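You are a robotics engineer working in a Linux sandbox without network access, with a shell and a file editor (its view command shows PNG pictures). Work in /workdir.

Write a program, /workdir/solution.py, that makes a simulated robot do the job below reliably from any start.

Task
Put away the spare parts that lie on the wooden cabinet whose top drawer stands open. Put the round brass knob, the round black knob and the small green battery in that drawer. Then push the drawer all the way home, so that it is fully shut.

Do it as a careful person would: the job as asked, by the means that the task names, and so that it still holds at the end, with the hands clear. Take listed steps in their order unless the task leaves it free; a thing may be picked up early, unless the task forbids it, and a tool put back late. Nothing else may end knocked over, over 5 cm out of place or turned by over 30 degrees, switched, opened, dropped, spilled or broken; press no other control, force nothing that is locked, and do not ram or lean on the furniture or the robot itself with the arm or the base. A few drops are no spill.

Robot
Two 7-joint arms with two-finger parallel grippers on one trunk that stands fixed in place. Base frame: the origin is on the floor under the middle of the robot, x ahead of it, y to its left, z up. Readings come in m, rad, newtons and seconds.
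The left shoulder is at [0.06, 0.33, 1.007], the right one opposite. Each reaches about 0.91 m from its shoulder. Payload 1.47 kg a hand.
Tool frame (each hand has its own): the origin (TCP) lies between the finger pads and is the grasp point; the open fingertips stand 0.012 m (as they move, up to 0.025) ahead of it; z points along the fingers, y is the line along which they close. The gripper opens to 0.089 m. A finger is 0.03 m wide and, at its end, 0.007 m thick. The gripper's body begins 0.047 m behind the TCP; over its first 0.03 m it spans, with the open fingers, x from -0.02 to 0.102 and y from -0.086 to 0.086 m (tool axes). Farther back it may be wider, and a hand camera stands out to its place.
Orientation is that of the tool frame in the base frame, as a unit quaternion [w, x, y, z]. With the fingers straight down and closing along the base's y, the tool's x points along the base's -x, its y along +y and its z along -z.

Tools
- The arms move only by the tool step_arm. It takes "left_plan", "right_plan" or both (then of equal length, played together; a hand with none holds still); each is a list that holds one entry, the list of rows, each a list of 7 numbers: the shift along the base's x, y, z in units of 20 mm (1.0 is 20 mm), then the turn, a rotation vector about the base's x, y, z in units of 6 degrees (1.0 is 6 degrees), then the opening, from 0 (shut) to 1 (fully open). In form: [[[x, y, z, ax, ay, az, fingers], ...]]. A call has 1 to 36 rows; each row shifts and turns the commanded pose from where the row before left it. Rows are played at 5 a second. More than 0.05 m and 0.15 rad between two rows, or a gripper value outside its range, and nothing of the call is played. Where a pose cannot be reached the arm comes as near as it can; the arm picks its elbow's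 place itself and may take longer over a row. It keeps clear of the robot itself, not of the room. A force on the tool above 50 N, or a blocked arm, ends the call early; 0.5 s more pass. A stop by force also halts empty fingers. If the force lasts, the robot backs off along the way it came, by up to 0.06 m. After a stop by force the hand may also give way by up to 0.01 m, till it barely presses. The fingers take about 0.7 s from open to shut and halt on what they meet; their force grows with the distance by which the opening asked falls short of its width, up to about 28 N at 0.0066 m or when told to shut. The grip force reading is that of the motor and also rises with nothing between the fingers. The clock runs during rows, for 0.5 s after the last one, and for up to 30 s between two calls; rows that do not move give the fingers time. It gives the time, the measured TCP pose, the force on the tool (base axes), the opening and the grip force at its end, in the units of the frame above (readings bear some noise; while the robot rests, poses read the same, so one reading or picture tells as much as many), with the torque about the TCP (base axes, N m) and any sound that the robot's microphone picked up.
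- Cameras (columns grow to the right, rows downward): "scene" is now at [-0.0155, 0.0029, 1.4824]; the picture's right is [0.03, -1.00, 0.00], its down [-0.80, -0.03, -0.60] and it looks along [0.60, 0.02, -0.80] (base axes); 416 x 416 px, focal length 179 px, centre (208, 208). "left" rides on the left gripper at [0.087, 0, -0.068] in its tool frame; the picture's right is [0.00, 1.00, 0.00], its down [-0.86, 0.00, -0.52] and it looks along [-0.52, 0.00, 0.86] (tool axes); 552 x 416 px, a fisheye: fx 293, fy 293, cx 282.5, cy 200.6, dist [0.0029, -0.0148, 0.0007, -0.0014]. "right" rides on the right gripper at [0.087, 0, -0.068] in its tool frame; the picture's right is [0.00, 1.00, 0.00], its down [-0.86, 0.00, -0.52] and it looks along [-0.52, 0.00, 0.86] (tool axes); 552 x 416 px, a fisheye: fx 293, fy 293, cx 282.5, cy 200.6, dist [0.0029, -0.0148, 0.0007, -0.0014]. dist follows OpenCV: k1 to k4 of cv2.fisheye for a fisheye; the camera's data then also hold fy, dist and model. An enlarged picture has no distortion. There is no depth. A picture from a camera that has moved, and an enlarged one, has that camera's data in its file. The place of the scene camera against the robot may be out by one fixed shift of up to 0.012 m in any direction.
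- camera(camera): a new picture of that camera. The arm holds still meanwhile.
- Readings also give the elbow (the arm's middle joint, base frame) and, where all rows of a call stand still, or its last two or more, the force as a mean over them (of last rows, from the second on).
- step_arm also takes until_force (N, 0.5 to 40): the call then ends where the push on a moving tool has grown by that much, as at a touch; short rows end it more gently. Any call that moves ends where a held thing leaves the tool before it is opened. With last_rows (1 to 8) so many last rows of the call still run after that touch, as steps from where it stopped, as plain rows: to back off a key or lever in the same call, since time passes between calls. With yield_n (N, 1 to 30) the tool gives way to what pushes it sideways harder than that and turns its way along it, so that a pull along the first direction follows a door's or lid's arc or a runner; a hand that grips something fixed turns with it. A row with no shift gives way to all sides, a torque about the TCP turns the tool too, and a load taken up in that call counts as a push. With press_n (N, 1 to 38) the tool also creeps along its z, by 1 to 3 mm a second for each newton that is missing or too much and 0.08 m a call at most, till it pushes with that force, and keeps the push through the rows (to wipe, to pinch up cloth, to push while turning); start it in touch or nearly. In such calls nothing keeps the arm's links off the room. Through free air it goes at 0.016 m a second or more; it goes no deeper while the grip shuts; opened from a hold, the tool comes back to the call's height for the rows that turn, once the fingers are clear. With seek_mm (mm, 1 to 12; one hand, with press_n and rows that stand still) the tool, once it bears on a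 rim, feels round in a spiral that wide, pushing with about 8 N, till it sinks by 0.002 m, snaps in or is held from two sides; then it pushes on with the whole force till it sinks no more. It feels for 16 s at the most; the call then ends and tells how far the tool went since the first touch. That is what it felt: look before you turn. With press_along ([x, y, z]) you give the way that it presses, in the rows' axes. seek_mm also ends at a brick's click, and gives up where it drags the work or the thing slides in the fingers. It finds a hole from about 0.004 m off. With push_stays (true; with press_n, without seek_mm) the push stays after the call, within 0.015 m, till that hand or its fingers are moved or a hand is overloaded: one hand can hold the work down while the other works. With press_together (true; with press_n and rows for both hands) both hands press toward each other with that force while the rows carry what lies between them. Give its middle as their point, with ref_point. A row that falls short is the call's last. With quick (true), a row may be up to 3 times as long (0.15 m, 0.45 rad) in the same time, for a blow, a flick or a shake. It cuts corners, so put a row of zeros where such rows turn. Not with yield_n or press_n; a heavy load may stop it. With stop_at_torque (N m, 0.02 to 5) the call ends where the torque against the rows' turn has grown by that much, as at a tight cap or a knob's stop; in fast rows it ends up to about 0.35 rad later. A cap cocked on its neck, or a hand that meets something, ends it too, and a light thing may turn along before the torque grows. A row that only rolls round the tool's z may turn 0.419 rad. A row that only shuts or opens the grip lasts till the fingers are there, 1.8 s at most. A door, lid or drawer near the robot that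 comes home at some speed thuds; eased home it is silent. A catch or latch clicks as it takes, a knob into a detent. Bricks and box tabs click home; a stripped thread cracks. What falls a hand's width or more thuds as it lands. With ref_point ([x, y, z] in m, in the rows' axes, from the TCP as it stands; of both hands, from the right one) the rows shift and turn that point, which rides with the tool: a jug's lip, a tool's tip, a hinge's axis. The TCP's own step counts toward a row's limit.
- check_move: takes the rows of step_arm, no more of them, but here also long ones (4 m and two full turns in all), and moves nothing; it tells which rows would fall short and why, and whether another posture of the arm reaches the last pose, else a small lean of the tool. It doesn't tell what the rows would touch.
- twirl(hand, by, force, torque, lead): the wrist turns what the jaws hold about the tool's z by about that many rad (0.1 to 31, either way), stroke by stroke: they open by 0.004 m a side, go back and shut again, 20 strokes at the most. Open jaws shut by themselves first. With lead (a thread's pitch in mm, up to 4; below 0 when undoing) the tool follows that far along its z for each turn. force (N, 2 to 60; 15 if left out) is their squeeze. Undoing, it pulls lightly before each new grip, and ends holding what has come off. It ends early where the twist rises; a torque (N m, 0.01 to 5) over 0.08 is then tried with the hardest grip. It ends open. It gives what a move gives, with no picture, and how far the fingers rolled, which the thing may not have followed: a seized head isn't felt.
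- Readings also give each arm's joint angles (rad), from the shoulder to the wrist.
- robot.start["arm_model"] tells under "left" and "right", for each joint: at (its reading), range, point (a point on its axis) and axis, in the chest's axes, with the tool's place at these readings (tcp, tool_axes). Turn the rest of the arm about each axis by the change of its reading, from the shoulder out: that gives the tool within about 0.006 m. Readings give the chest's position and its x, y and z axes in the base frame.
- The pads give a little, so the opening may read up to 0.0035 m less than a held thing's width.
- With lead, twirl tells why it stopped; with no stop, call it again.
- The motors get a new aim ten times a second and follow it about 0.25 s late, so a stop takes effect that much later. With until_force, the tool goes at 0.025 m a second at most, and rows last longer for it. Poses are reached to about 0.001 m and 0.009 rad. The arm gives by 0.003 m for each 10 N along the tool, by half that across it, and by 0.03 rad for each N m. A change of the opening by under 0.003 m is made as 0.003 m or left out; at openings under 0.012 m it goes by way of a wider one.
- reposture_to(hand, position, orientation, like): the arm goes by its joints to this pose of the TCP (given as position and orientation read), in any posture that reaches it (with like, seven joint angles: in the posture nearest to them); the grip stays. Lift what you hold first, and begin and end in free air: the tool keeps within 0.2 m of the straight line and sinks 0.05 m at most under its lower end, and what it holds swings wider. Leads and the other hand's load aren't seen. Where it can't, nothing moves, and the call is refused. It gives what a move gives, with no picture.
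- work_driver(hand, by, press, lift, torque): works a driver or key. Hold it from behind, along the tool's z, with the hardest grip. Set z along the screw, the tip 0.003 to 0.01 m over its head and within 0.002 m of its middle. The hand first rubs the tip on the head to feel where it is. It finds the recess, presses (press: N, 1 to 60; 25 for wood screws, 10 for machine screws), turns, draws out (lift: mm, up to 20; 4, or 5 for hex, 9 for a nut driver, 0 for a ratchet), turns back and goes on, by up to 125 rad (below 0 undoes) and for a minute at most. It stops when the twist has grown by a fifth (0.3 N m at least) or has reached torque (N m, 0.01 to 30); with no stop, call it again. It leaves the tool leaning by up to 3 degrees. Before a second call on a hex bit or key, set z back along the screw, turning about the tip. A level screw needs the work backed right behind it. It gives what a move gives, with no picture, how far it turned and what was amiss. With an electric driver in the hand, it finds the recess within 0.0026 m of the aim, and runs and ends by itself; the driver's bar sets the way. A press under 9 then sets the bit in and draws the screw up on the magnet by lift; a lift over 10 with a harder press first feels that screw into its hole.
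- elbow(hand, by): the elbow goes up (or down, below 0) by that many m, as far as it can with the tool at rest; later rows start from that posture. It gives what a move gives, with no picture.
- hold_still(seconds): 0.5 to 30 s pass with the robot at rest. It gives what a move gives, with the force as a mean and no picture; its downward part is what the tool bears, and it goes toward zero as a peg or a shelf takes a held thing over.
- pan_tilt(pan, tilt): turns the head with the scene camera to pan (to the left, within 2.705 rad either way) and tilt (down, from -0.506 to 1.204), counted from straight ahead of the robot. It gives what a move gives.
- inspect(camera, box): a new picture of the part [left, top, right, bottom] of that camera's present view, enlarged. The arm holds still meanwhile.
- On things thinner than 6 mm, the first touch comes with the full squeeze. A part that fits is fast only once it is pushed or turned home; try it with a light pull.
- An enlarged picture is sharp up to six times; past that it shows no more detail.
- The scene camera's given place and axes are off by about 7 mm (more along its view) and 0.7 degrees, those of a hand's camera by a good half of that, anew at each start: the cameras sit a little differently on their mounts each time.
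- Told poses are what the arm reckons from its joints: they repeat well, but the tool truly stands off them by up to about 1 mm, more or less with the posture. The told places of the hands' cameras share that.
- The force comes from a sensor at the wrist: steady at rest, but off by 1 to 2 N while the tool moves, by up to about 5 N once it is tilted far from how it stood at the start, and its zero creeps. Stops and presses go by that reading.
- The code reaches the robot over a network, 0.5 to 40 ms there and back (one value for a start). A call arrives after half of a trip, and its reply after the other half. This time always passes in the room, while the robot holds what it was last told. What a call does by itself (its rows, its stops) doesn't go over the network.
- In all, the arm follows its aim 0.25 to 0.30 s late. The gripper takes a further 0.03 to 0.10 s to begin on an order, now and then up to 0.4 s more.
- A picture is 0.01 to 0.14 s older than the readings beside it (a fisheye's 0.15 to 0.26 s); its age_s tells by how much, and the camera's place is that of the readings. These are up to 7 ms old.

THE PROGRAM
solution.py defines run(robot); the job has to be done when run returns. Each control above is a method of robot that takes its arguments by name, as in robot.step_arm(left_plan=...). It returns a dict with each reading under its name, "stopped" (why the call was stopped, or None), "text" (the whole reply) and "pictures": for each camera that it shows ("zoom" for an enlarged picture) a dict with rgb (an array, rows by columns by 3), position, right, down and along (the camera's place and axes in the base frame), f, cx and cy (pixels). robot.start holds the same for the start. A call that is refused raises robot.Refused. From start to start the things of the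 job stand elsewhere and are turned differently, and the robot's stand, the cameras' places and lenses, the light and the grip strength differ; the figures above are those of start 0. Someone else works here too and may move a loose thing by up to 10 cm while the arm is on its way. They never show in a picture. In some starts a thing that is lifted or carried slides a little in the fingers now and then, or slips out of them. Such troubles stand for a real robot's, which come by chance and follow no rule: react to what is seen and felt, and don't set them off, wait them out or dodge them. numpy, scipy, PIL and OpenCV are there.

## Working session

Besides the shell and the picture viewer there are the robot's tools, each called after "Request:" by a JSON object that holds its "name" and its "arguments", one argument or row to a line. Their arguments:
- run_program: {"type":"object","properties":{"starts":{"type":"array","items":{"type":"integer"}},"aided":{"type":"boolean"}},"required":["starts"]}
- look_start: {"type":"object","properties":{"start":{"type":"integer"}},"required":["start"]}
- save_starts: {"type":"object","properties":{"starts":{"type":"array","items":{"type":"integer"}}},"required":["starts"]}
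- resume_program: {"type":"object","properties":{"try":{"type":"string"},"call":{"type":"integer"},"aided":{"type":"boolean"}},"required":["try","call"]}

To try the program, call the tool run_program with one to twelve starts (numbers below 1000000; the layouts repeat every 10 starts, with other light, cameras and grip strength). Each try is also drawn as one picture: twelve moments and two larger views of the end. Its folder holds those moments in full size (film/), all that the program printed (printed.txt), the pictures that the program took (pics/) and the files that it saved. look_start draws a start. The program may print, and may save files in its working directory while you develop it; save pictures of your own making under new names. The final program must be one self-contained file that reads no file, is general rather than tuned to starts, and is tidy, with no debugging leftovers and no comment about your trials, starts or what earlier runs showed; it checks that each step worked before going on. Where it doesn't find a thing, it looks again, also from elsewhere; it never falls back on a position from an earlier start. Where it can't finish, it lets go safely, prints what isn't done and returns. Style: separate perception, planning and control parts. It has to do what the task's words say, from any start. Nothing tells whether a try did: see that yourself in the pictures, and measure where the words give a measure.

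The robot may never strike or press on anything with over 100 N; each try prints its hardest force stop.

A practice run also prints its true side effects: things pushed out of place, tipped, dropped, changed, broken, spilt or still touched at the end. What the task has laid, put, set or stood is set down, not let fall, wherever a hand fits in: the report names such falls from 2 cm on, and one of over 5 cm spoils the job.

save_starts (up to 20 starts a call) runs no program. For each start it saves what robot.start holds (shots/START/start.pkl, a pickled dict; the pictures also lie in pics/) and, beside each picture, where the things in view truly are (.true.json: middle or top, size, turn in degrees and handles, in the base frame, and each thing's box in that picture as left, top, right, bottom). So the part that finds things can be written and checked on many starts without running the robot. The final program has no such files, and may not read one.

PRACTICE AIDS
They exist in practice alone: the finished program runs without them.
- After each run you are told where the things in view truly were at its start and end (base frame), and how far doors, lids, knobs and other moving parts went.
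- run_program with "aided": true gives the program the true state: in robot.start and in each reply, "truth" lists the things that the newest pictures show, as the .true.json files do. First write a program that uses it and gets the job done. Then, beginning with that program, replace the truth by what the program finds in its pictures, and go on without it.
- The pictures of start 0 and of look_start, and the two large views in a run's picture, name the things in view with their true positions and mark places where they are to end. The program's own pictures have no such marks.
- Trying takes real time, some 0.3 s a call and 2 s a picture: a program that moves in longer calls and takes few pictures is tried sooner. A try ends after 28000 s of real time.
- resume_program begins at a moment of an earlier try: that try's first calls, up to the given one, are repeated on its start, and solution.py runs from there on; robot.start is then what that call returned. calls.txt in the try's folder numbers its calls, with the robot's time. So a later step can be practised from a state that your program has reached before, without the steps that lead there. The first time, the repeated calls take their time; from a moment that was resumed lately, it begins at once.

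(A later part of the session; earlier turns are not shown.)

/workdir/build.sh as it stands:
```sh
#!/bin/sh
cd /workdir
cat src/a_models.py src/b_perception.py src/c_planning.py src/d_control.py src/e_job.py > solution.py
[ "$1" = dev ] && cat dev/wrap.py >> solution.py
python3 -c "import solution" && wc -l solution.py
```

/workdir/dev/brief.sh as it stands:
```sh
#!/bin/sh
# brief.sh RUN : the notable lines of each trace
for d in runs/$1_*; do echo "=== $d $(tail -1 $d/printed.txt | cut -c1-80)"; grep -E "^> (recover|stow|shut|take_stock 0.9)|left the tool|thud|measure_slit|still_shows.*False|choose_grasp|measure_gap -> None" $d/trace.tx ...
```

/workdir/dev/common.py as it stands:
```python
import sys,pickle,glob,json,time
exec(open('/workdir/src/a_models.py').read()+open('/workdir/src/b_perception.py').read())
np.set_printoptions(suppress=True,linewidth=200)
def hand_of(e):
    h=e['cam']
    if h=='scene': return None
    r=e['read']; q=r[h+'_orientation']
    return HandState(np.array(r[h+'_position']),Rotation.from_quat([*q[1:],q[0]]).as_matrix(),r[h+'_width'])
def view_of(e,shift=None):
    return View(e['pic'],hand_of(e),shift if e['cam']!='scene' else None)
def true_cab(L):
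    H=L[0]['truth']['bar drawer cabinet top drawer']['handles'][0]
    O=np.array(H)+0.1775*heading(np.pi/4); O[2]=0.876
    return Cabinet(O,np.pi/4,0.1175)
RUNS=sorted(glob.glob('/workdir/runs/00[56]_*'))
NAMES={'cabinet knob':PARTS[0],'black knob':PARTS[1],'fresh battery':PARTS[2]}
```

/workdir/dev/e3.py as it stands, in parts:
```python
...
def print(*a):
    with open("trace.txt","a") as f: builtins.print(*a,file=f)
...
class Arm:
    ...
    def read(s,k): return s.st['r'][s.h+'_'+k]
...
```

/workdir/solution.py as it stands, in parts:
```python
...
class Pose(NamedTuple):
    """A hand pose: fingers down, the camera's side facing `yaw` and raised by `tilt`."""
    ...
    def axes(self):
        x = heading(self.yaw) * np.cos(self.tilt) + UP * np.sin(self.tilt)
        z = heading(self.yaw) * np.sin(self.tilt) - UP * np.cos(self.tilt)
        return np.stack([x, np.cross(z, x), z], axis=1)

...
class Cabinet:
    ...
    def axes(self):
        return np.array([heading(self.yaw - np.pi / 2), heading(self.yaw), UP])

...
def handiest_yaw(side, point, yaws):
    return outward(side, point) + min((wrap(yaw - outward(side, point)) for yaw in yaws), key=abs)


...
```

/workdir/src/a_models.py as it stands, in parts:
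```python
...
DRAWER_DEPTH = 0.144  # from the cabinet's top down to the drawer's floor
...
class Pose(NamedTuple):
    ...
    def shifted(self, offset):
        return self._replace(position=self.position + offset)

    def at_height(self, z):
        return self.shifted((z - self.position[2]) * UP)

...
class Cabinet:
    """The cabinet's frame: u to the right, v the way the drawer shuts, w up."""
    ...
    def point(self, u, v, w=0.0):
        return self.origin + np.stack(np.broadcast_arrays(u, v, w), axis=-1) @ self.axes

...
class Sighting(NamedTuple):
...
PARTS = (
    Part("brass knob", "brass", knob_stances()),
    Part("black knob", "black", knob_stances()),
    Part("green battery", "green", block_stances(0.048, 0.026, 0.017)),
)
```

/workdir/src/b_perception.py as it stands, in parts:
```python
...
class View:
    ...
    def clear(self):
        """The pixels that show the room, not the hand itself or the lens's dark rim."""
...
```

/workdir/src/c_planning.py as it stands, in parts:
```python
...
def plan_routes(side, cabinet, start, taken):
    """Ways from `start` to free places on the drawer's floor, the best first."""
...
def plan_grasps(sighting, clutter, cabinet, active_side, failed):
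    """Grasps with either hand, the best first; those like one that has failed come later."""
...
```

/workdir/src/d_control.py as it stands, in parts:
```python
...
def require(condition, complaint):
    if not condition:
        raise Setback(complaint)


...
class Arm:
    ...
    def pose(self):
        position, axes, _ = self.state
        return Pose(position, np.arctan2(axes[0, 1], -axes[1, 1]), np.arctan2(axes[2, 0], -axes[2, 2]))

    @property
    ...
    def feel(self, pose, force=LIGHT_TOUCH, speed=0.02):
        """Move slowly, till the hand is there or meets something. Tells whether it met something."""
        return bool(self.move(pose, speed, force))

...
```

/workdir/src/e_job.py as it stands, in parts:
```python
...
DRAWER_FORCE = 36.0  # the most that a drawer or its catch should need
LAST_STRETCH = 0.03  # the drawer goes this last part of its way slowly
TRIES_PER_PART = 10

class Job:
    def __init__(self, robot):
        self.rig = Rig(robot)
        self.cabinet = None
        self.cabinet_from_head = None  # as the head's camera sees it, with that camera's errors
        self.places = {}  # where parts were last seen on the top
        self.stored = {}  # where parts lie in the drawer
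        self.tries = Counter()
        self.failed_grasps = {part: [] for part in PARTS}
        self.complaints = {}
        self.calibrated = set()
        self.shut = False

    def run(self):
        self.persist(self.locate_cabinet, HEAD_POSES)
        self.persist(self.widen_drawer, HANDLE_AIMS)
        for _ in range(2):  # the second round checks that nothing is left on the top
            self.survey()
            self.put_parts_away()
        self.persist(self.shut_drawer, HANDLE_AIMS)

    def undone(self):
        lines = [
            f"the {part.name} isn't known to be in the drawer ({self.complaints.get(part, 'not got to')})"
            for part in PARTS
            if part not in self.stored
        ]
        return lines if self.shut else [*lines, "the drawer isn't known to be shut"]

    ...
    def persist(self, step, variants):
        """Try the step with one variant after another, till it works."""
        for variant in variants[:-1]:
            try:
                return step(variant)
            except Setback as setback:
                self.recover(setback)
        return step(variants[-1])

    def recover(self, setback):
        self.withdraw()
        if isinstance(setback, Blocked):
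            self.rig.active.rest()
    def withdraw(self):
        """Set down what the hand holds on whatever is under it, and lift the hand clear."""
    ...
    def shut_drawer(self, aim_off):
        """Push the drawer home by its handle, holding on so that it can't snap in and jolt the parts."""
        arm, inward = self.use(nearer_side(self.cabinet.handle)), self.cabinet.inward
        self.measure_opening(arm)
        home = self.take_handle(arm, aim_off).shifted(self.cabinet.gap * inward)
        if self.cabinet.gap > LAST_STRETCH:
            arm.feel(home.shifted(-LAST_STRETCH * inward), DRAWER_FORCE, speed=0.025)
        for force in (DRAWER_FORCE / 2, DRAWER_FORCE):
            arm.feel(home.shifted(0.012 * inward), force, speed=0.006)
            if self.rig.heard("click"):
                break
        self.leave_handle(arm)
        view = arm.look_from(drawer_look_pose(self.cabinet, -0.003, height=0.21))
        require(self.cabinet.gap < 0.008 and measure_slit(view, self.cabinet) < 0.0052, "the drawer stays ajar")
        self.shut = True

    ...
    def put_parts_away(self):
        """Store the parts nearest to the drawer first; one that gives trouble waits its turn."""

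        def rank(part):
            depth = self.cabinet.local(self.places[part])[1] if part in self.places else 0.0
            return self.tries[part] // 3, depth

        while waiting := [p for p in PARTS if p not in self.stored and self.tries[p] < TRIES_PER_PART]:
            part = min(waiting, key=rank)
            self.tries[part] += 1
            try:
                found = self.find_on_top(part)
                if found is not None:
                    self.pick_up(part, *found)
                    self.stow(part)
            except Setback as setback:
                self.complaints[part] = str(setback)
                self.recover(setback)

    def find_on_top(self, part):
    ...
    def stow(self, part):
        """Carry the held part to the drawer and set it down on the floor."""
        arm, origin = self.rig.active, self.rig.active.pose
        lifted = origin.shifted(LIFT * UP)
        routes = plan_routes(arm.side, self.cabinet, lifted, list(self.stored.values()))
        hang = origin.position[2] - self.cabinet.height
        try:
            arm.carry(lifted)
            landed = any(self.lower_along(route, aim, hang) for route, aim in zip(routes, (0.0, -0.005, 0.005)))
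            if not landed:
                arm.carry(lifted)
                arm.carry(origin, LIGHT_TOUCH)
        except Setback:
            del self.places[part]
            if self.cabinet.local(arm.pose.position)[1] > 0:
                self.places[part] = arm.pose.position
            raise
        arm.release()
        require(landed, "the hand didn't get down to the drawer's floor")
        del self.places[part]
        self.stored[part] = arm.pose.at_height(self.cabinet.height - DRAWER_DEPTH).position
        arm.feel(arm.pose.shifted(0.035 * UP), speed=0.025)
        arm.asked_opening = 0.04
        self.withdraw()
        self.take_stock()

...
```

Request:
{"name": "run_program", "arguments": {
  "starts": [20,21,22,23,24,25,26,27,28,29,37,36],
  "aided": true
}}

```text
start 20: the program ran to its end; ended at 232 s after 127 calls; force stops 0; side effects: none; picture: runs/012_start20/film.png
truly, at the start (base frame, m): cabinet knob middle [0.612, 0.118, 0.892], turned 110.0 degrees; bar drawer cabinet top drawer middle [0.557, 0.036, 0.757], slid to 0.12 (shut 0.0, open 0.44); fresh battery middle [0.374, 0.177, 0.884], turned -60.0 degrees; black knob middle [0.662, 0.052, 0.892], turned -170.0 degrees; flat pencil middle [0.574, 0.303, 0.879], turned 135.0 degrees
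truly, at the end (base frame, m): cabinet knob middle [0.522, 0.075, 0.748], turned 111.0 degrees; bar drawer cabinet top drawer middle [0.642, 0.121, 0.757], slid to -0.0 (shut 0.0, open 0.44); fresh battery middle [0.44, 0.157, 0.74], turned -20.0 degrees; black knob middle [0.603, -0.006, 0.748], turned -171.0 degrees; flat pencil middle [0.574, 0.303, 0.879], turned 135.0 degrees
truly, parts that move: bar drawer cabinet top drawer slides from 0 (shut) to 440 (open) mm: 120 at the start, -0 to 160.2 on the way, -0 at the end; bar drawer cabinet middle drawer slides from 0 (shut) to 440 (open) mm: 0 at the start, 0 to 0 on the way, 0 at the end
The two knobs and the battery are in the drawer, and it is shut.

start 21: the program ran to its end; ended at 241 s after 122 calls; force stops 0; side effects: none; picture: runs/012_start21/film.png
truly, at the start (base frame, m): cabinet knob middle [0.731, -0.034, 0.892], turned 108.0 degrees; bar drawer cabinet top drawer middle [0.592, 0.072, 0.757], slid to 0.12 (shut 0.0, open 0.44); fresh battery middle [0.68, 0.366, 0.884], turned 44.0 degrees; black knob middle [0.574, 0.024, 0.892], turned -49.0 degrees
truly, at the end (base frame, m): cabinet knob middle [0.682, -0.003, 0.748], turned 68.0 degrees; bar drawer cabinet top drawer middle [0.677, 0.157, 0.757], slid to 0.0 (shut 0.0, open 0.44); fresh battery middle [0.504, 0.18, 0.74], turned -20.0 degrees; black knob middle [0.626, 0.056, 0.748], turned -39.0 degrees
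truly, parts that move: bar drawer cabinet top drawer slides from 0 (shut) to 440 (open) mm: 120 at the start, 0 to 178.1 on the way, 0 at the end; bar drawer cabinet middle drawer slides from 0 (shut) to 440 (open) mm: 0 at the start, 0 to 0 on the way, 0 at the end
The two knobs and the battery are in the drawer, and it is shut.

start 22: the program ran to its end; ended at 233 s after 120 calls; force stops 0; side effects: none; picture: runs/012_start22/film.png
truly, at the start (base frame, m): cabinet knob middle [0.648, -0.018, 0.892], turned -35.0 degrees; bar drawer cabinet top drawer middle [0.592, 0.072, 0.757], slid to 0.12 (shut 0.0, open 0.44); fresh battery middle [0.547, 0.178, 0.884], turned 25.0 degrees; black knob middle [0.547, 0.269, 0.892], turned -122.0 degrees
truly, at the end (base frame, m): cabinet knob middle [0.666, 0.017, 0.748], turned -84.0 degrees; bar drawer cabinet top drawer middle [0.677, 0.156, 0.757], slid to 0.0003 (shut 0.0, open 0.44); fresh battery middle [0.521, 0.159, 0.74], turned -20.0 degrees; black knob middle [0.584, 0.097, 0.748], turned -132.0 degrees
truly, parts that move: bar drawer cabinet top drawer slides from 0 (shut) to 440 (open) mm: 120 at the start, 0.3 to 177.5 on the way, 0.3 at the end; bar drawer cabinet middle drawer slides from 0 (shut) to 440 (open) mm: 0 at the start, 0 to 0 on the way, 0 at the end
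The two knobs and the battery are in the drawer, and it is shut.

start 23: the program ran to its end; ended at 243 s after 128 calls; force stops 0; side effects: none; picture: runs/012_start23/film.png
truly, at the start (base frame, m): cabinet knob middle [0.81, 0.163, 0.892], turned 66.0 degrees; bar drawer cabinet top drawer middle [0.663, 0.072, 0.757], slid to 0.12 (shut 0.0, open 0.44); fresh battery middle [0.689, 0.389, 0.884], turned -70.0 degrees; black knob middle [0.6, 0.078, 0.892], turned 163.0 degrees
truly, at the end (base frame, m): cabinet knob middle [0.704, 0.049, 0.748], turned 13.0 degrees; bar drawer cabinet top drawer middle [0.748, 0.157, 0.757], slid to -0.0 (shut 0.0, open 0.44); fresh battery middle [0.554, 0.2, 0.74], turned -20.0 degrees; black knob middle [0.635, 0.118, 0.748], turned 164.0 degrees
truly, parts that move: bar drawer cabinet top drawer slides from 0 (shut) to 440 (open) mm: 120 at the start, -0 to 180.2 on the way, -0 at the end; bar drawer cabinet middle drawer slides from 0 (shut) to 440 (open) mm: 0 at the start, 0 to 0 on the way, 0 at the end
The two knobs and the battery are in the drawer, and it is shut.

start 24: the program ran to its end; ended at 232 s after 123 calls; force stops 0; side effects: none; picture: runs/012_start24/film.png
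truly, at the start (base frame, m): cabinet knob middle [0.639, -0.001, 0.892], turned 143.0 degrees; bar drawer cabinet top drawer middle [0.592, 0.072, 0.757], slid to 0.12 (shut 0.0, open 0.44); fresh battery middle [0.631, 0.122, 0.884], turned -113.0 degrees; black knob middle [0.576, 0.085, 0.892], turned 78.0 degrees
truly, at the end (base frame, m): cabinet knob middle [0.668, 0.017, 0.748], turned 92.0 degrees; bar drawer cabinet top drawer middle [0.677, 0.156, 0.757], slid to 0.0002 (shut 0.0, open 0.44); fresh battery middle [0.523, 0.161, 0.74], turned 160.0 degrees; black knob middle [0.584, 0.099, 0.748], turned 67.0 degrees
truly, parts that move: bar drawer cabinet top drawer slides from 0 (shut) to 440 (open) mm: 120 at the start, 0.2 to 181.2 on the way, 0.2 at the end; bar drawer cabinet middle drawer slides from 0 (shut) to 440 (open) mm: 0 at the start, 0 to 0 on the way, 0 at the end
The two knobs and the battery are in the drawer, and it is shut.

start 25: the program ran to its end; ended at 242 s after 130 calls; force stops 0; side effects: none; picture: runs/012_start25/film.png
truly, at the start (base frame, m): cabinet knob middle [0.761, -0.129, 0.892], turned -162.0 degrees; bar drawer cabinet top drawer middle [0.592, 0.072, 0.757], slid to 0.12 (shut 0.0, open 0.44); fresh battery middle [0.643, 0.128, 0.884], turned 113.0 degrees; black knob middle [0.655, -0.016, 0.892], turned 22.0 degrees; flat pencil middle [0.692, 0.211, 0.879], turned 135.0 degrees
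truly, at the end (base frame, m): cabinet knob middle [0.62, 0.058, 0.748], turned 157.0 degrees; bar drawer cabinet top drawer middle [0.677, 0.157, 0.757], slid to -0.0 (shut 0.0, open 0.44); fresh battery middle [0.565, 0.119, 0.74], turned 160.0 degrees; black knob middle [0.692, -0.007, 0.745], turned 72.0 degrees
truly, parts that move: bar drawer cabinet top drawer slides from 0 (shut) to 440 (open) mm: 120 at the start, -0 to 178.2 on the way, -0 at the end; bar drawer cabinet middle drawer slides from 0 (shut) to 440 (open) mm: 0 at the start, 0 to 0 on the way, 0 at the end; bar cabinet drawer slides from 0 (shut) to 440 (open) mm: 0 at the start, 0 to 0 on the way, 0 at the end
The two knobs and the battery are in the drawer, and it is shut.

start 26: the program ran to its end; ended at 230 s after 123 calls; force stops 0; side effects: none; picture: runs/012_start26/film.png
truly, at the start (base frame, m): cabinet knob middle [0.546, -0.025, 0.892], turned 151.0 degrees; bar drawer cabinet top drawer middle [0.557, 0.036, 0.757], slid to 0.12 (shut 0.0, open 0.44); fresh battery middle [0.637, 0.194, 0.884], turned 84.0 degrees; black knob middle [0.67, 0.127, 0.892], turned -42.0 degrees
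truly, at the end (base frame, m): cabinet knob middle [0.584, 0.014, 0.748], turned 101.0 degrees; bar drawer cabinet top drawer middle [0.642, 0.121, 0.757], slid to 0.0 (shut 0.0, open 0.44); fresh battery middle [0.459, 0.138, 0.74], turned 70.0 degrees; black knob middle [0.521, 0.076, 0.748], turned -52.0 degrees
truly, parts that move: bar drawer cabinet top drawer slides from 0 (shut) to 440 (open) mm: 120 at the start, -0 to 157 on the way, 0 at the end; bar drawer cabinet middle drawer slides from 0 (shut) to 440 (open) mm: 0 at the start, 0 to 0 on the way, 0 at the end
The two knobs and the battery are in the drawer, and it is shut.

start 27: the program ran to its end; ended at 210 s after 114 calls; force stops 0; side effects: none; picture: runs/012_start27/film.png
truly, at the start (base frame, m): cabinet knob middle [0.685, 0.011, 0.892], turned 117.0 degrees; bar drawer cabinet top drawer middle [0.592, 0.072, 0.757], slid to 0.12 (shut 0.0, open 0.44); fresh battery middle [0.712, 0.484, 0.884], turned -108.0 degrees; black knob middle [0.716, 0.285, 0.892], turned 67.0 degrees
truly, at the end (base frame, m): cabinet knob middle [0.666, 0.016, 0.748], turned 127.0 degrees; bar drawer cabinet top drawer middle [0.677, 0.157, 0.757], slid to -0.0 (shut 0.0, open 0.44); fresh battery middle [0.484, 0.201, 0.74], turned 160.0 degrees; black knob middle [0.597, 0.149, 0.748], turned 42.0 degrees
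truly, parts that move: bar drawer cabinet top drawer slides from 0 (shut) to 440 (open) mm: 120 at the start, -0 to 179.3 on the way, -0 at the end; bar drawer cabinet middle drawer slides from 0 (shut) to 440 (open) mm: 0 at the start, 0 to 0 on the way, 0 at the end
The two knobs and the battery are in the drawer, and it is shut.

start 28: the program ran to its end; ended at 225 s after 121 calls; force stops 0; side effects: none; picture: runs/012_start28/film.png
truly, at the start (base frame, m): cabinet knob middle [0.803, 0.12, 0.892], turned -139.0 degrees; bar drawer cabinet top drawer middle [0.628, 0.107, 0.757], slid to 0.12 (shut 0.0, open 0.44); fresh battery middle [0.476, 0.299, 0.884], turned 113.0 degrees; black knob middle [0.712, 0.224, 0.892], turned 0.0 degrees; flat pencil middle [0.677, 0.341, 0.879], turned 135.0 degrees
truly, at the end (base frame, m): cabinet knob middle [0.673, 0.077, 0.748], turned -139.0 degrees; bar drawer cabinet top drawer middle [0.712, 0.192, 0.757], slid to 0.0 (shut 0.0, open 0.44); fresh battery middle [0.516, 0.237, 0.74], turned 160.0 degrees; black knob middle [0.599, 0.155, 0.748], turned -49.0 degrees
truly, parts that move: bar drawer cabinet top drawer slides from 0 (shut) to 440 (open) mm: 120 at the start, 0 to 180.2 on the way, 0 at the end; bar drawer cabinet middle drawer slides from 0 (shut) to 440 (open) mm: 0 at the start, 0 to 0 on the way, 0 at the end
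The two knobs and the battery are in the drawer, and it is shut.

start 29: the program ran to its end; ended at 236 s after 128 calls; force stops 0; side effects: none; picture: runs/012_start29/film.png
truly, at the start (base frame, m): cabinet knob middle [0.652, -0.107, 0.892], turned -32.0 degrees; bar drawer cabinet top drawer middle [0.592, 0.001, 0.757], slid to 0.12 (shut 0.0, open 0.44); fresh battery middle [0.615, 0.092, 0.884], turned 79.0 degrees; black knob middle [0.595, 0.01, 0.892], turned 20.0 degrees
truly, at the end (base frame, m): cabinet knob middle [0.687, -0.074, 0.748], turned -68.0 degrees; bar drawer cabinet top drawer middle [0.677, 0.086, 0.757], slid to -0.0 (shut 0.0, open 0.44); fresh battery middle [0.626, -0.014, 0.74], turned 160.0 degrees; black knob middle [0.571, 0.069, 0.748], turned -58.0 degrees
truly, parts that move: bar drawer cabinet top drawer slides from 0 (shut) to 440 (open) mm: 120 at the start, -0 to 178.5 on the way, -0 at the end; bar drawer cabinet middle drawer slides from 0 (shut) to 440 (open) mm: 0 at the start, 0 to 0 on the way, 0 at the end
The two knobs and the battery are in the drawer, and it is shut.

start 37: the program ran to its end; ended at 249 s after 133 calls; force stops 0; side effects: none; picture: runs/012_start37/film.png
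truly, at the start (base frame, m): cabinet knob middle [0.685, 0.011, 0.892], turned 117.0 degrees; bar drawer cabinet top drawer middle [0.592, 0.072, 0.757], slid to 0.12 (shut 0.0, open 0.44); fresh battery middle [0.712, 0.484, 0.884], turned -108.0 degrees; black knob middle [0.716, 0.285, 0.892], turned 67.0 degrees
truly, at the end (base frame, m): cabinet knob middle [0.685, -0.003, 0.748], turned 67.0 degrees; bar drawer cabinet top drawer middle [0.677, 0.157, 0.757], slid to 0.0 (shut 0.0, open 0.44); fresh battery middle [0.482, 0.201, 0.74], turned 160.0 degrees; black knob middle [0.564, 0.118, 0.748], turned 42.0 degrees
truly, parts that move: bar drawer cabinet top drawer slides from 0 (shut) to 440 (open) mm: 120 at the start, 0 to 185 on the way, 0 at the end; bar drawer cabinet middle drawer slides from 0 (shut) to 440 (open) mm: 0 at the start, 0 to 0 on the way, 0 at the end
The two knobs and the battery are in the drawer, and it is shut.

start 36: the program ran to its end; ended at 229 s after 120 calls; force stops 0; side effects: none; picture: runs/012_start36/film.png
truly, at the start (base frame, m): cabinet knob middle [0.546, -0.025, 0.892], turned 151.0 degrees; bar drawer cabinet top drawer middle [0.557, 0.036, 0.757], slid to 0.12 (shut 0.0, open 0.44); fresh battery middle [0.637, 0.194, 0.884], turned 84.0 degrees; black knob middle [0.67, 0.127, 0.892], turned -42.0 degrees; flat pencil middle [0.756, 0.121, 0.879], turned 135.0 degrees
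truly, at the end (base frame, m): cabinet knob middle [0.585, 0.015, 0.748], turned 100.0 degrees; bar drawer cabinet top drawer middle [0.642, 0.121, 0.757], slid to -0.0 (shut 0.0, open 0.44); fresh battery middle [0.46, 0.139, 0.74], turned 70.0 degrees; black knob middle [0.523, 0.075, 0.748], turned -50.0 degrees
truly, parts that move: bar drawer cabinet top drawer slides from 0 (shut) to 440 (open) mm: 120 at the start, -0 to 159.3 on the way, -0 at the end; bar drawer cabinet middle drawer slides from 0 (shut) to 440 (open) mm: 0 at the start, 0 to 0 on the way, 0 at the end
The two knobs and the battery are in the drawer, and it is shut.
```

```bash
cd /workdir && for d in runs/012_*; do echo "== $d"; sed -n '/> shut_drawer/,$p' $d/trace.txt | grep -E "g18|g36|slit" | sed -E 's/ q \[[^]]*\]//; s/stopped in row ([0-9]+).*as much as/stop\1/' | cut -c1-150; done; dev/brief.sh 012 | grep -v "shut_drawer\|measure_slit\|> stow"
```

```text
== runs/012_start20
   212.7 step_ r n27 g36.0 P([0.4376, -0.0831, 0.8594] y-45 t-0) w 0.0096 F [-0.6, -3.3, 0.6]  
   219.5 step_ r n36 g18.0 P([0.4597, -0.0607, 0.8594] y-45 t0) w 0.0096 F [0.5, -0.9, 0.2] stop31 click
  = measure_slit -> 0.0025
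== runs/012_start21
   219.5 step_ r n30 g36.0 P([0.4733, -0.046, 0.8585] y-45 t-0) w 0.01 F [-3.2, -1.0, 0.1]  
   226.3 step_ r n36 g18.0 P([0.4948, -0.025, 0.8584] y-45 t-0) w 0.0096 F [-1.0, 0.7, 0.1] stop31 click
  = measure_slit -> 0.0025
== runs/012_start22
   212.8 step_ r n30 g36.0 P([0.472, -0.0459, 0.8602] y-45 t-0) w 0.0101 F [-2.1, -1.3, 1.4]  
   216.6 step_ r n36 g18.0 P([0.4926, -0.0247, 0.8602] y-45 t-0) w 0.0097 F [7.1, 7.0, 0.5] stop16 click
  = measure_slit -> 0.0030
== runs/012_start23
   219.8 step_ r n30 g36.0 P([0.5421, -0.049, 0.8586] y-45 t0) w 0.0101 F [-2.1, -1.3, 1.8]  
   226.8 step_ r n36 g18.0 P([0.5657, -0.0252, 0.8586] y-45 t0) w 0.0101 F [-0.5, -1.1, 1.0] stop32 click
  = measure_slit -> 0.0025
== runs/012_start24
   212.7 step_ r n31 g36.0 P([0.4741, -0.0452, 0.8586] y-45 t-0) w 0.01 F [-1.4, -1.8, 0.5]  
   216.6 step_ r n35 g18.0 P([0.4937, -0.0257, 0.8588] y-45 t-0) w 0.0097 F [9.2, 5.7, -0.2] stop17 click
  = measure_slit -> 0.0020
== runs/012_start25
   220.8 step_ r n30 g36.0 P([0.4734, -0.0455, 0.858] y-45 t-0) w 0.0099 F [-1.5, -2.8, 0.0]  
   227.4 step_ r n36 g18.0 P([0.4944, -0.0245, 0.8579] y-45 t0) w 0.0099 F [-1.7, -0.4, 0.1] stop31 click
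  = measure_slit -> 0.0025
== runs/012_start26
   209.2 step_ r n26 g36.0 P([0.4383, -0.0811, 0.8583] y-44 t-0) w 0.0096 F [-1.2, -2.0, -0.2]  
   216.0 step_ r n36 g18.0 P([0.4589, -0.0603, 0.8579] y-45 t-0) w 0.0096 F [-0.1, -2.9, 1.1] stop32 click
  = measure_slit -> 0.0025
== runs/012_start27
   188.8 step_ r n31 g36.0 P([0.4741, -0.0461, 0.8595] y-45 t-0) w 0.01 F [-5.1, 0.4, 0.8]  
   195.4 step_ r n36 g18.0 P([0.4952, -0.0249, 0.8596] y-45 t-0) w 0.01 F [-1.9, -0.1, -0.1] stop30 click
  = measure_slit -> 0.0030
== runs/012_start28
   202.8 step_ r n31 g36.0 P([0.5062, -0.0125, 0.8587] y-45 t-0) w 0.0097 F [-2.1, -1.9, 0.1]  
   209.7 step_ r n36 g18.0 P([0.5295, 0.0108, 0.8589] y-45 t-0) w 0.0097 F [-0.1, -0.1, 0.0] stop32 click
  = measure_slit -> 0.0025
== runs/012_start29
   214.4 step_ r n30 g36.0 P([0.4722, -0.1162, 0.8603] y-45 t0) w 0.01 F [-3.5, -0.8, 2.8]  
   221.3 step_ r n36 g18.0 P([0.4943, -0.0945, 0.8602] y-45 t-0) w 0.01 F [-2.7, 1.7, 1.4] stop32 click
  = measure_slit -> 0.0020
== runs/012_start36
   208.3 step_ r n27 g36.0 P([0.4384, -0.0819, 0.8592] y-45 t-0) w 0.0101 F [-2.0, -3.4, 0.6]  
   215.5 step_ r n36 g18.0 P([0.4597, -0.0608, 0.8589] y-45 t-0) w 0.0097 F [-0.7, -0.6, 0.1] stop33 click
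  = measure_slit -> 0.0025
== runs/012_start37
   227.2 step_ r n31 g36.0 P([0.4715, -0.0485, 0.8582] y-45 t-0) w 0.0099 F [-0.9, -2.1, 0.0]  
   234.5 step_ r n36 g18.0 P([0.4948, -0.0252, 0.8584] y-45 t-0) w 0.0097 F [-0.5, 1.3, 0.0] stop34 click
  = measure_slit -> 0.0025
=== runs/012_start20 The two knobs and the battery are in the drawer, and it is shut.
  = choose_grasp green battery st0 q0.94 -> left y-60 t0) w0.026 o0.054)
  = choose_grasp black knob st0 q0.88 -> left y-20 t0) w0.032 o0.060)
  = choose_grasp brass knob st0 q0.95 -> left y-20 t0) w0.032 o0.060)
=== runs/012_start21 The two knobs and the battery are in the drawer, and it is shut.
  = choose_grasp black knob st0 q0.91 -> left y-30 t0) w0.032 o0.060)
  = choose_grasp brass knob st0 q0.96 -> right y20 t15) w0.032 o0.060)
  = choose_grasp green battery st0 q0.96 -> left y45 t0) w0.026 o0.054)
=== runs/012_start22 The two knobs and the battery are in the drawer, and it is shut.
  = choose_grasp brass knob st0 q0.96 -> right y30 t0) w0.032 o0.060)
  = choose_grasp green battery st0 q0.95 -> left y26 t0) w0.026 o0.054)
  = choose_grasp black knob st0 q0.94 [] -> left y-10 t0) w0.032 o0.060)
=== runs/012_start23 The two knobs and the battery are in the drawer, and it is shut.
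  = choose_grasp black knob st0 q0.94 -> left y-20 t0) w0.032 o0.060)
  = choose_grasp brass knob st0 q0.97 -> left y-20 t20) w0.032 o0.060)
> recover it has moved
  = choose_grasp brass knob st2 q0.93 [] -> left y-46 t45) w0.032 o0.060)
  = choose_grasp green battery st0 q0.95 -> left y-69 t0) w0.026 o0.054)
=== runs/012_start24 The two knobs and the battery are in the drawer, and it is shut.
  = choose_grasp brass knob st0 q0.96 -> right y30 t0) w0.032 o0.060)
  = choose_grasp black knob st0 q0.90 -> left y-10 t0) w0.032 o0.060)
  = choose_grasp green battery st0 q0.96 -> left y66 t0) w0.026 o0.054)
=== runs/012_start25 The two knobs and the battery are in the drawer, and it is shut.
  = choose_grasp black knob st0 q0.95 -> right y30 t0) w0.032 o0.060)
> recover it has moved
  = choose_grasp black knob st2 q0.89 -> right y-69 t0) w0.032 o0.060)
  = choose_grasp brass knob st0 q0.97 -> right y20 t15) w0.032 o0.060)
  = choose_grasp green battery st0 q0.95 -> left y-66 t0) w0.026 o0.054)
=== runs/012_start26 The two knobs and the battery are in the drawer, and it is shut.
  = choose_grasp brass knob st0 q0.96 [] -> right y30 t0) w0.032 o0.060)
  = choose_grasp black knob st0 q0.93 -> left y-10 t0) w0.032 o0.060)
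  = choose_grasp green battery st0 q0.96 -> left y-6 t0) w0.048 o0.076)
=== runs/012_start27 The two knobs and the battery are in the drawer, and it is shut.
  = choose_grasp brass knob st0 q0.96 -> left y-30 t5) w0.032 o0.060)
  = choose_grasp black knob st0 q0.86 -> left y0 t0) w0.032 o0.060)
   117.3 step_ l n7 g P([0.447, 0.0016, 0.9443] y-20 t-0) w 0.0 F [0.1, -0.1, 0.3] stopped in row 7 (left hand): the held thing left the tool; the commanded p thud
> recover it slipped out of the fingers
  = choose_grasp green battery st0 q0.95 -> left y73 t0) w0.026 o0.054)
=== runs/012_start28 The two knobs and the battery are in the drawer, and it is shut.
  = choose_grasp green battery st0 q0.95 -> left y-68 t0) w0.026 o0.054)
  = choose_grasp brass knob st0 q0.96 -> left y-20 t20) w0.032 o0.060)
  = choose_grasp black knob st0 q0.92 -> left y30 t0) w0.032 o0.060)
=== runs/012_start29 The two knobs and the battery are in the drawer, and it is shut.
  = choose_grasp brass knob st0 q0.96 -> right y20 t0) w0.032 o0.060)
  = choose_grasp black knob st0 q0.95 -> left y-60 t0) w0.032 o0.060)
> recover it has moved
  = choose_grasp black knob st2 q0.80 -> left y19 t0) w0.036 o0.064)
   139.0 step_ l n36 g4.0 P([0.4366, -0.0757, 0.7892] y-20 t0) w 0.0 F [-0.3, 0.0, 0.2] stopped in row 22 (left hand): the held thing left the tool; the commanded  
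> recover it slipped out of the fingers
  = choose_grasp green battery st0 q0.95 -> left y-101 t0) w0.026 o0.054)
=== runs/012_start36 The two knobs and the battery are in the drawer, and it is shut.
  = choose_grasp brass knob st0 q0.97 -> right y30 t0) w0.032 o0.060)
  = choose_grasp black knob st0 q0.95 -> left y-10 t0) w0.032 o0.060)
  = choose_grasp green battery st0 q0.94 -> left y-6 t0) w0.048 o0.076)
=== runs/012_start37 The two knobs and the battery are in the drawer, and it is shut.
  = choose_grasp brass knob st0 q0.96 -> right y30 t10) w0.032 o0.060)
  = choose_grasp black knob st0 q0.88 -> left y0 t0) w0.032 o0.060)
   119.8 step_ l n3 g P([0.7142, 0.2843, 0.9442] y-0 t-0) w 0.0032 F [-0.3, 0.2, -0.1] stopped in row 3 (left hand): the held thing left the tool; the commanded p 
> recover it slipped out of the fingers
  = choose_grasp black knob st0 q0.87 -> left y-0 t0) w0.032 o0.060)
  = choose_grasp green battery st0 q0.95 -> left y73 t0) w0.026 o0.054)
```

```bash
cd /workdir && python3 - <<'E'
def sub(path, old, new):
    s=open(path).read(); assert s.count(old)==1,(path,old,s.count(old)); open(path,'w').write(s.replace(old,new))
J='src/e_job.py'
sub(J,'''        if self.cabinet.gap > LAST_STRETCH:
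            arm.feel(home.shifted(-LAST_STRETCH * inward), DRAWER_FORCE, speed=0.025)
''','''        for short_of_home, speed in ((0.03, 0.025), (0.005, 0.006)):
            if self.cabinet.gap > short_of_home:
                arm.feel(home.shifted(-short_of_home * inward), DRAWER_FORCE, speed)
''')
sub(J,'''LAST_STRETCH = 0.03  # the drawer goes this last part of its way slowly
''','')
sub(J,'''        self.stored[part] = arm.pose.at_height(self.cabinet.height - DRAWER_DEPTH).position
''','')
sub(J,'''            self.put_parts_away()
''','''            self.put_parts_away()
        require(not self.places, "a part still lies on the top")
''')
sub(J,'''        self.stored = {}  # where parts lie in the drawer
''','''        self.stored = {}  # where parts were seen in the drawer
''')
sub(J,'''            return self.tries[part] // 3, depth

''','''            return self.tries[part] // 3, depth

        self.tries.clear()
''')
E
cat > dev/t_cover.py <<'E'
exec(open('/workdir/dev/common.py').read()+open('/workdir/src/c_planning.py').read())
rng=np.random.default_rng(0)
for o in ([0.496,-0.023],[0.531,0.014],[0.605,0.013],[0.567,0.048],[0.531,-0.058]):
    C=Cabinet(np.array([*o,0.876]),np.pi/4,0.158 if o[0]<0.5 else 0.18,0.054)
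    print(o)
    for v in (0.55,0.5,0.45,0.35,0.25,0.15,0.03):
        row=[]
        for u in np.arange(-0.28,0.41,0.085):
            cell=''
            for st in (PARTS[0].stances[0],PARTS[0].stances[2],PARTS[2].stances[0]):
                ok=0
                for yaw in np.radians(np.arange(0,180,20)):
                    g=plan_grasps(Sighting(st,C.point(u,v),yaw),np.zeros((0,3)),C,'left',[])
                    ok+=bool(g) and bool(plan_routes(g[0].side,C,g[0].lifted,[]))
                    if not st.period: ok*=9; break
                cell+=str(ok)
            row.append(cell)
        print(f' v{v:.2f}',' '.join(row))
E
time python3 dev/t_cover.py
```

```text
[0.496, -0.023]
 v0.55 998 998 997 975 943 000 000 000 000
 v0.50 999 999 999 999 998 000 000 000 000
 v0.45 999 999 999 999 999 977 000 000 000
 v0.35 999 999 999 999 999 999 001 000 000
 v0.25 999 999 999 999 999 999 999 965 000
 v0.15 999 999 999 999 999 999 999 999 999
 v0.03 999 999 999 999 999 999 999 999 999
[0.531, 0.014]
 v0.55 998 998 986 964 000 000 000 000 000
 v0.50 999 999 999 999 977 000 000 000 000
 v0.45 999 999 999 999 999 000 000 000 000
 v0.35 999 999 999 999 999 999 000 000 000
 v0.25 999 999 999 999 999 999 999 000 000
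 v0.15 999 999 999 999 999 999 999 999 975
 v0.03 999 999 999 999 999 999 999 999 999
[0.605, 0.013]
 v0.55 998 976 954 000 000 000 000 000 000
 v0.50 999 999 999 954 000 000 000 000 000
 v0.45 999 999 999 999 000 000 000 000 000
 v0.35 999 999 999 999 998 000 000 000 000
 v0.25 999 999 999 999 999 997 000 000 000
 v0.15 999 999 999 999 999 999 997 000 000
 v0.03 999 999 999 999 999 999 999 999 998
[0.567, 0.048]
 v0.55 998 997 975 002 000 000 000 000 000
 v0.50 999 999 999 998 000 000 000 000 000
 v0.45 999 999 999 999 976 000 000 000 000
 v0.35 999 999 999 999 999 977 000 000 000
 v0.25 999 999 999 999 999 999 001 000 000
 v0.15 999 999 999 999 999 999 999 965 000
 v0.03 999 999 999 999 999 999 999 999 999
[0.531, -0.058]
 v0.55 998 998 986 954 000 000 000 000 000
 v0.50 999 999 999 999 976 000 000 000 000
 v0.45 999 999 999 999 999 000 000 000 000
 v0.35 999 999 999 999 999 998 000 000 000
 v0.25 999 999 999 999 999 999 997 000 000
 v0.15 999 999 999 999 999 999 999 999 986
 v0.03 999 999 999 999 999 999 999 999 999
real	2m49.506s
user	2m49.417s
sys	0m0.059s
```

```bash
cd /workdir && python3 - <<'E'
def sub(path, old, new):
    s=open(path).read(); assert s.count(old)==1,(path,old,s.count(old)); open(path,'w').write(s.replace(old,new))
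J='src/e_job.py'
sub('src/d_control.py','''        return Pose(position, np.arctan2(axes[0, 1], -axes[1, 1]), np.arctan2(axes[2, 0], -axes[2, 2]))
''','''        yaw = handiest_yaw(self.side, position, [np.arctan2(axes[0, 1], -axes[1, 1])])
        return Pose(position, yaw, np.arctan2(axes[2, 0], -axes[2, 2]))
''')
sub(J,'''                self.recover(setback)
        return step(variants[-1])

    def recover(self, setback):
        self.withdraw()
''','''                self.recover("cabinet", setback)
        return step(variants[-1])

    def recover(self, subject, setback):
        print(f"Setback with the {subject}: {setback}.")
        self.withdraw()
''')
sub(J,'''                self.complaints[part] = str(setback)
                self.recover(setback)
''','''                self.recover(part.name, setback)
''')
sub(J,'''        self.complaints = {}
''','')
sub(J,'''        lines = [
            f"the {part.name} isn't known to be in the drawer ({self.complaints.get(part, 'not got to')})"
            for part in PARTS
            if part not in self.stored
        ]
''','''        lines = [f"the {part.name} hasn't been seen in the drawer" for part in PARTS if part not in self.stored]
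''')
E
./build.sh; awk 'length>120{print FILENAME": "FNR": "length}' solution.py; python3 -m pyflakes solution.py 2>&1 | head; python3 - <<'E'
import ast,re
s=open('/workdir/solution.py').read(); t=ast.parse(s)
names=set()
for n in ast.walk(t):
    if isinstance(n,(ast.FunctionDef,ast.ClassDef)): names.add(n.name)
    if isinstance(n,ast.Name) and isinstance(n.ctx,ast.Store): names.add(n.id)
    if isinstance(n,ast.Attribute) and isinstance(n.ctx,ast.Store): names.add(n.attr)
    if isinstance(n,ast.alias): names.add(n.asname or n.name)
print([n for n in names if len(re.findall(r'\b'+n+r'\b',s))<2])
E
grep -n -B3 -A1 "^# =====" solution.py | grep -c . ; cat src/e_job.py
```

```text
1289 solution.py
python3.13: No module named pyflakes
[]
39


# =============================================================================
# The job
# =============================================================================

HEAD_POSES = ((0.0, 0.8), (0.35, 0.8), (-0.35, 0.8), (0.0, 0.6))
HANDLE_AIMS = (0.0, 0.006, -0.006)
HANDLE_OPENING = 0.03
DRAWER_FORCE = 36.0  # the most that a drawer or its catch should need
TRIES_PER_PART = 10


class Job:
    def __init__(self, robot):
        self.rig = Rig(robot)
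        self.cabinet = None
        self.cabinet_from_head = None  # as the head's camera sees it, with that camera's errors
        self.places = {}  # where parts were last seen on the top
        self.stored = {}  # where parts were seen in the drawer
        self.tries = Counter()
        self.failed_grasps = {part: [] for part in PARTS}
        self.calibrated = set()
        self.shut = False

    def run(self):
        self.persist(self.locate_cabinet, HEAD_POSES)
        self.persist(self.widen_drawer, HANDLE_AIMS)
        for _ in range(2):  # the second round checks that nothing is left on the top
            self.survey()
            self.put_parts_away()
        require(not self.places, "a part still lies on the top")
        self.persist(self.shut_drawer, HANDLE_AIMS)

    def undone(self):
        lines = [f"the {part.name} hasn't been seen in the drawer" for part in PARTS if part not in self.stored]
        return lines if self.shut else [*lines, "the drawer isn't known to be shut"]

    # ---- Recovering ---------------------------------------------------------

    def persist(self, step, variants):
        """Try the step with one variant after another, till it works."""
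        for variant in variants[:-1]:
            try:
                return step(variant)
            except Setback as setback:
                self.recover("cabinet", setback)
        return step(variants[-1])

    def recover(self, subject, setback):
        print(f"Setback with the {subject}: {setback}.")
        self.withdraw()
        if isinstance(setback, Blocked):
            self.rig.active.rest()

    def withdraw(self):
        """Set down what the hand holds on whatever is under it, and lift the hand clear."""
        arm = self.rig.active
        if self.cabinet is None:
            return
        if arm.holding:
            arm.feel(arm.pose.at_height(self.cabinet.height - DRAWER_DEPTH))
            arm.release()
        for force in (6.0, 15.0):
            if arm.pose.position[2] < self.cabinet.height + CLEAR_HEIGHT - 0.01:
                arm.feel(arm.pose.at_height(self.cabinet.height + CLEAR_HEIGHT), force, speed=0.025)

    def use(self, side):
        """Take that arm; the first time, show its camera the fingertips against bare wood."""
        arm = self.rig.take(side)
        if side not in self.calibrated:
            self.calibrated.add(side)
            for spot in search_spots(self.cabinet)[:3]:
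                if not arm.mount_shifts:
                    arm.look_from(look_down_pose(side, self.cabinet, spot))
        return arm

    # ---- The cabinet --------------------------------------------------------

    def locate_cabinet(self, head_pose):
        self.rig.rest_arms()
        self.rig.turn_head(*head_pose)
        rough = spot_cabinet(self.rig.head_view())
        require(rough is not None, "no open drawer is in sight")
        self.cabinet = self.cabinet_from_head = rough
        arm = self.use(nearer_side(rough.handle))
        views = [arm.look_from(drawer_look_pose(rough, v)) for v in (0.02, -rough.gap - 0.03)]
        self.refine_cabinet(views, rough.height)
        self.refine_cabinet(views, self.feel_height(arm, top_surface(views[0], self.cabinet).clutter()))

    def refine_cabinet(self, views, height):
        guess = replace(self.cabinet, origin=self.cabinet.point(0, 0, height - self.cabinet.height))
        cabinet = measure_cabinet(*views, guess)
        require(cabinet is not None, "the drawer's edges and handle don't show")
        self.cabinet = cabinet

    def feel_height(self, arm, clutter):
        """Touch the top; a height other than the expected one has to be felt twice."""
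        heights = [self.cabinet.height]
        for pose in touch_poses(arm.side, self.cabinet, clutter)[:3]:
            arm.travel(pose, opening=0.0)
            touched = arm.feel(pose.at_height(self.cabinet.height - 0.03), force=3.0, speed=0.015)
            height = arm.pose.position[2] - fingertip_reach(0.0)
            arm.travel(pose)
            if touched and any(abs(height - other) < 0.004 for other in heights):
                return height
            heights.append(height)
        raise Setback("the cabinet's top wasn't felt")

    def take_handle(self, arm, aim_off):
        """Grip the handle's bar from above; gives the pose in which the hand has it."""
        grip = handle_pose(arm.side, self.cabinet)
        aim = grip.shifted(aim_off * self.cabinet.inward)
        arm.travel(aim.at_height(self.cabinet.height + 0.045), HANDLE_OPENING)
        require(not arm.feel(aim), "the fingers met something on the way to the handle")
        arm.grip(0.0)
        require(arm.holding, "the fingers missed the handle")
        return grip

    def leave_handle(self, arm):
        arm.grip(HANDLE_OPENING)
        bar_v = self.cabinet.local(arm.pose.position)[1]
        self.cabinet = replace(self.cabinet, gap=-bar_v - self.cabinet.handle_offset)
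        self.withdraw()

    def widen_drawer(self, aim_off):
        """Pull the drawer out till the hand fits in to set things down."""
        arm, pull = self.use(nearer_side(self.cabinet.handle)), extra_pull(self.cabinet)
        if pull > 0.004:
            grip = self.take_handle(arm, aim_off)
            arm.feel(grip.shifted(-pull * self.cabinet.inward), DRAWER_FORCE)
            self.leave_handle(arm)
            self.measure_opening(arm)
        require(self.cabinet.gap > NEEDED_GAP, "the drawer doesn't open far enough for the hand")

    def measure_opening(self, arm):
        view = arm.look_from(drawer_look_pose(self.cabinet, -self.cabinet.gap - 0.015))
        gap = measure_gap(view, self.cabinet)
        if gap is not None:
            self.cabinet = replace(self.cabinet, gap=gap)

    def take_stock(self, share=0.5):
        """Look into the drawer from that share of the way to its front, and note the parts in it."""
        arm = self.rig.active
        spot = self.cabinet.point(0, -share * self.cabinet.gap)
        view = arm.look_from(look_down_pose(arm.side, self.cabinet, spot, height=0.24))
        surface = drawer_surface(view, self.cabinet)
        for part in PARTS:
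            sighting = None if part in self.places else surface.find(part)
            if sighting is not None:
                self.stored[part] = sighting.position

    def shut_drawer(self, aim_off):
        """Push the drawer home by its handle, holding on so that it can't snap in and jolt the parts."""
        arm, inward = self.use(nearer_side(self.cabinet.handle)), self.cabinet.inward
        self.measure_opening(arm)
        home = self.take_handle(arm, aim_off).shifted(self.cabinet.gap * inward)
        for short_of_home, speed in ((0.03, 0.025), (0.005, 0.006)):
            if self.cabinet.gap > short_of_home:
                arm.feel(home.shifted(-short_of_home * inward), DRAWER_FORCE, speed)
        for force in (DRAWER_FORCE / 2, DRAWER_FORCE):
            arm.feel(home.shifted(0.012 * inward), force, speed=0.006)
            if self.rig.heard("click"):
                break
        self.leave_handle(arm)
        view = arm.look_from(drawer_look_pose(self.cabinet, -0.003, height=0.21))
        require(self.cabinet.gap < 0.008 and measure_slit(view, self.cabinet) < 0.0052, "the drawer stays ajar")
        self.shut = True

    # ---- The parts ----------------------------------------------------------

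    def survey(self):
        """Look over the top from the head, and note the parts that lie there."""
        self.rig.rest_arms()
        box = box_round_top(self.rig.head_view(), self.cabinet_from_head)
        surface = top_surface(self.rig.enlarged_head_view(box), self.cabinet_from_head)
        for part in PARTS:
            sighting = surface.find(part)
            if sighting is not None:
                self.places[part] = sighting.position
                self.stored.pop(part, None)

    def put_parts_away(self):
        """Store the parts nearest to the drawer first; one that gives trouble waits its turn."""

        def rank(part):
            depth = self.cabinet.local(self.places[part])[1] if part in self.places else 0.0
            return self.tries[part] // 3, depth

        self.tries.clear()
        while waiting := [p for p in PARTS if p not in self.stored and self.tries[p] < TRIES_PER_PART]:
            part = min(waiting, key=rank)
            self.tries[part] += 1
            try:
                found = self.find_on_top(part)
                if found is not None:
                    self.pick_up(part, *found)
                    self.stow(part)
            except Setback as setback:
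                self.recover(part.name, setback)

    def find_on_top(self, part):
        """The part's sighting and the clutter round it, or None if it turns out to be in the drawer."""
        if part in self.places and (found := self.look_for(part, self.places.pop(part))):
            return found
        for share in (0.5, 0.9):
            self.take_stock(share)
            if part in self.stored:
                return None
        self.survey()
        spots = [self.places.pop(part)] if part in self.places else []
        for spot in spots + search_spots(self.cabinet):
            if found := self.look_for(part, spot):
                return found
        self.tries[part] += TRIES_PER_PART // 2
        raise Setback("it is nowhere to be seen")

    def look_for(self, part, spot):
        """Look down on the spot, and again from above the part if that lies off to a side."""
        for _ in range(3):
            arm = self.use(nearer_side(spot))
            surface = top_surface(arm.look_from(look_down_pose(arm.side, self.cabinet, spot)), self.cabinet)
            sighting = surface.find(part)
            if sighting is None:
                return None
            off_centre = np.linalg.norm((sighting.position - spot)[:2]) > 0.06
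            spot = self.places[part] = sighting.position
            if not off_centre:
                break
        return sighting, surface.clutter(without=sighting)

    def choose_grasp(self, part, sighting, clutter):
        grasps = plan_grasps(sighting, clutter, self.cabinet, self.rig.active.side, self.failed_grasps[part])
        require(grasps, "it lies out of reach")
        if grasps[0].side != self.rig.active.side:
            self.withdraw()
        arm = self.use(grasps[0].side)
        for grasp in [grasp for grasp in grasps if grasp.side == arm.side][:10]:
            if arm.can_follow(grasp.hover, grasp.pose, grasp.lifted):
                return grasp
            self.failed_grasps[part].append(grasp)
        raise Blocked("the arm can't take up a grasp on it")

    def hover_over(self, part, sighting, clutter):
        """Bring the open hand over the part, till two looks in a row agree on how it lies."""
        for _ in range(5):
            grasp = self.choose_grasp(part, sighting, clutter)
            arm = self.rig.active
            arm.travel(grasp.hover, grasp.opening)
            seen = top_surface(arm.look(), self.cabinet).find(part)
            require(seen is not None, "it has gone from under the hand")
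            self.places[part] = seen.position
            if has_stayed(sighting, seen):
                return corrected(grasp, sighting, seen), seen
            require(distance(sighting, seen) < 0.025, "it has moved")
            sighting = seen
        raise Setback("it doesn't lie still")

    def pick_up(self, part, sighting, clutter):
        grasp, sighting = self.hover_over(part, sighting, clutter)
        arm, failed = self.rig.active, self.failed_grasps[part]
        arm.feel(grasp.pose)
        if distance(arm.pose, grasp.pose) > 0.004:
            failed.append(grasp)
            raise Setback("the fingers met something on the way down")
        require(top_surface(arm.look(), self.cabinet).still_shows(part, sighting), "it has moved")
        arm.grip(0.0)
        askew = arm.state.opening > grasp.width + 0.003 and len(failed) < 2
        if askew or not arm.holding:
            failed.append(grasp)
            arm.grip(grasp.opening)
            raise Setback("the fingers didn't get a good hold")

    def stow(self, part):
        """Carry the held part to the drawer and set it down on the floor."""
        arm, origin = self.rig.active, self.rig.active.pose
        lifted = origin.shifted(LIFT * UP)
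        routes = plan_routes(arm.side, self.cabinet, lifted, list(self.stored.values()))
        hang = origin.position[2] - self.cabinet.height
        try:
            arm.carry(lifted)
            landed = any(self.lower_along(route, aim, hang) for route, aim in zip(routes, (0.0, -0.005, 0.005)))
            if not landed:
                arm.carry(lifted)
                arm.carry(origin, LIGHT_TOUCH)
        except Setback:
            del self.places[part]
            if self.cabinet.local(arm.pose.position)[1] > 0:
                self.places[part] = arm.pose.position
            raise
        arm.release()
        require(landed, "the hand didn't get down to the drawer's floor")
        del self.places[part]
        arm.feel(arm.pose.shifted(0.035 * UP), speed=0.025)
        arm.asked_opening = 0.04
        self.withdraw()
        self.take_stock()

    def lower_along(self, route, aim_off, hang):
        """Whether the part, `hang` below the TCP, has come to rest on the floor; if not, it is back over the top."""
        arm = self.rig.active
        brink, above, entry, floor = (pose.shifted(aim_off * self.cabinet.inward) for pose in route)
        for pose in (brink, above, entry):
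            arm.carry(pose)
        # An early touch is the hand brushing the drawer, or a part that has slid down in the fingers.
        for force, slack in ((LIGHT_TOUCH, 0.008), (FIRM_TOUCH, 0.025)):
            arm.carry(floor, force)
            if distance(arm.pose, floor) < hang + slack:
                return True
        for pose in (above, brink):
            arm.carry(pose)
        return False


def run(robot):
    job = Job(robot)
    for step in (job.run, job.withdraw, job.rig.rest_arms):
        try:
            step()
        except (Setback, robot.Refused) as trouble:
            print(f"Had to stop: {trouble}.")
    for line in job.undone():
        print(f"Not done: {line}.")
    if not job.undone():
        print("The two knobs and the battery are in the drawer, and it is shut.")
```

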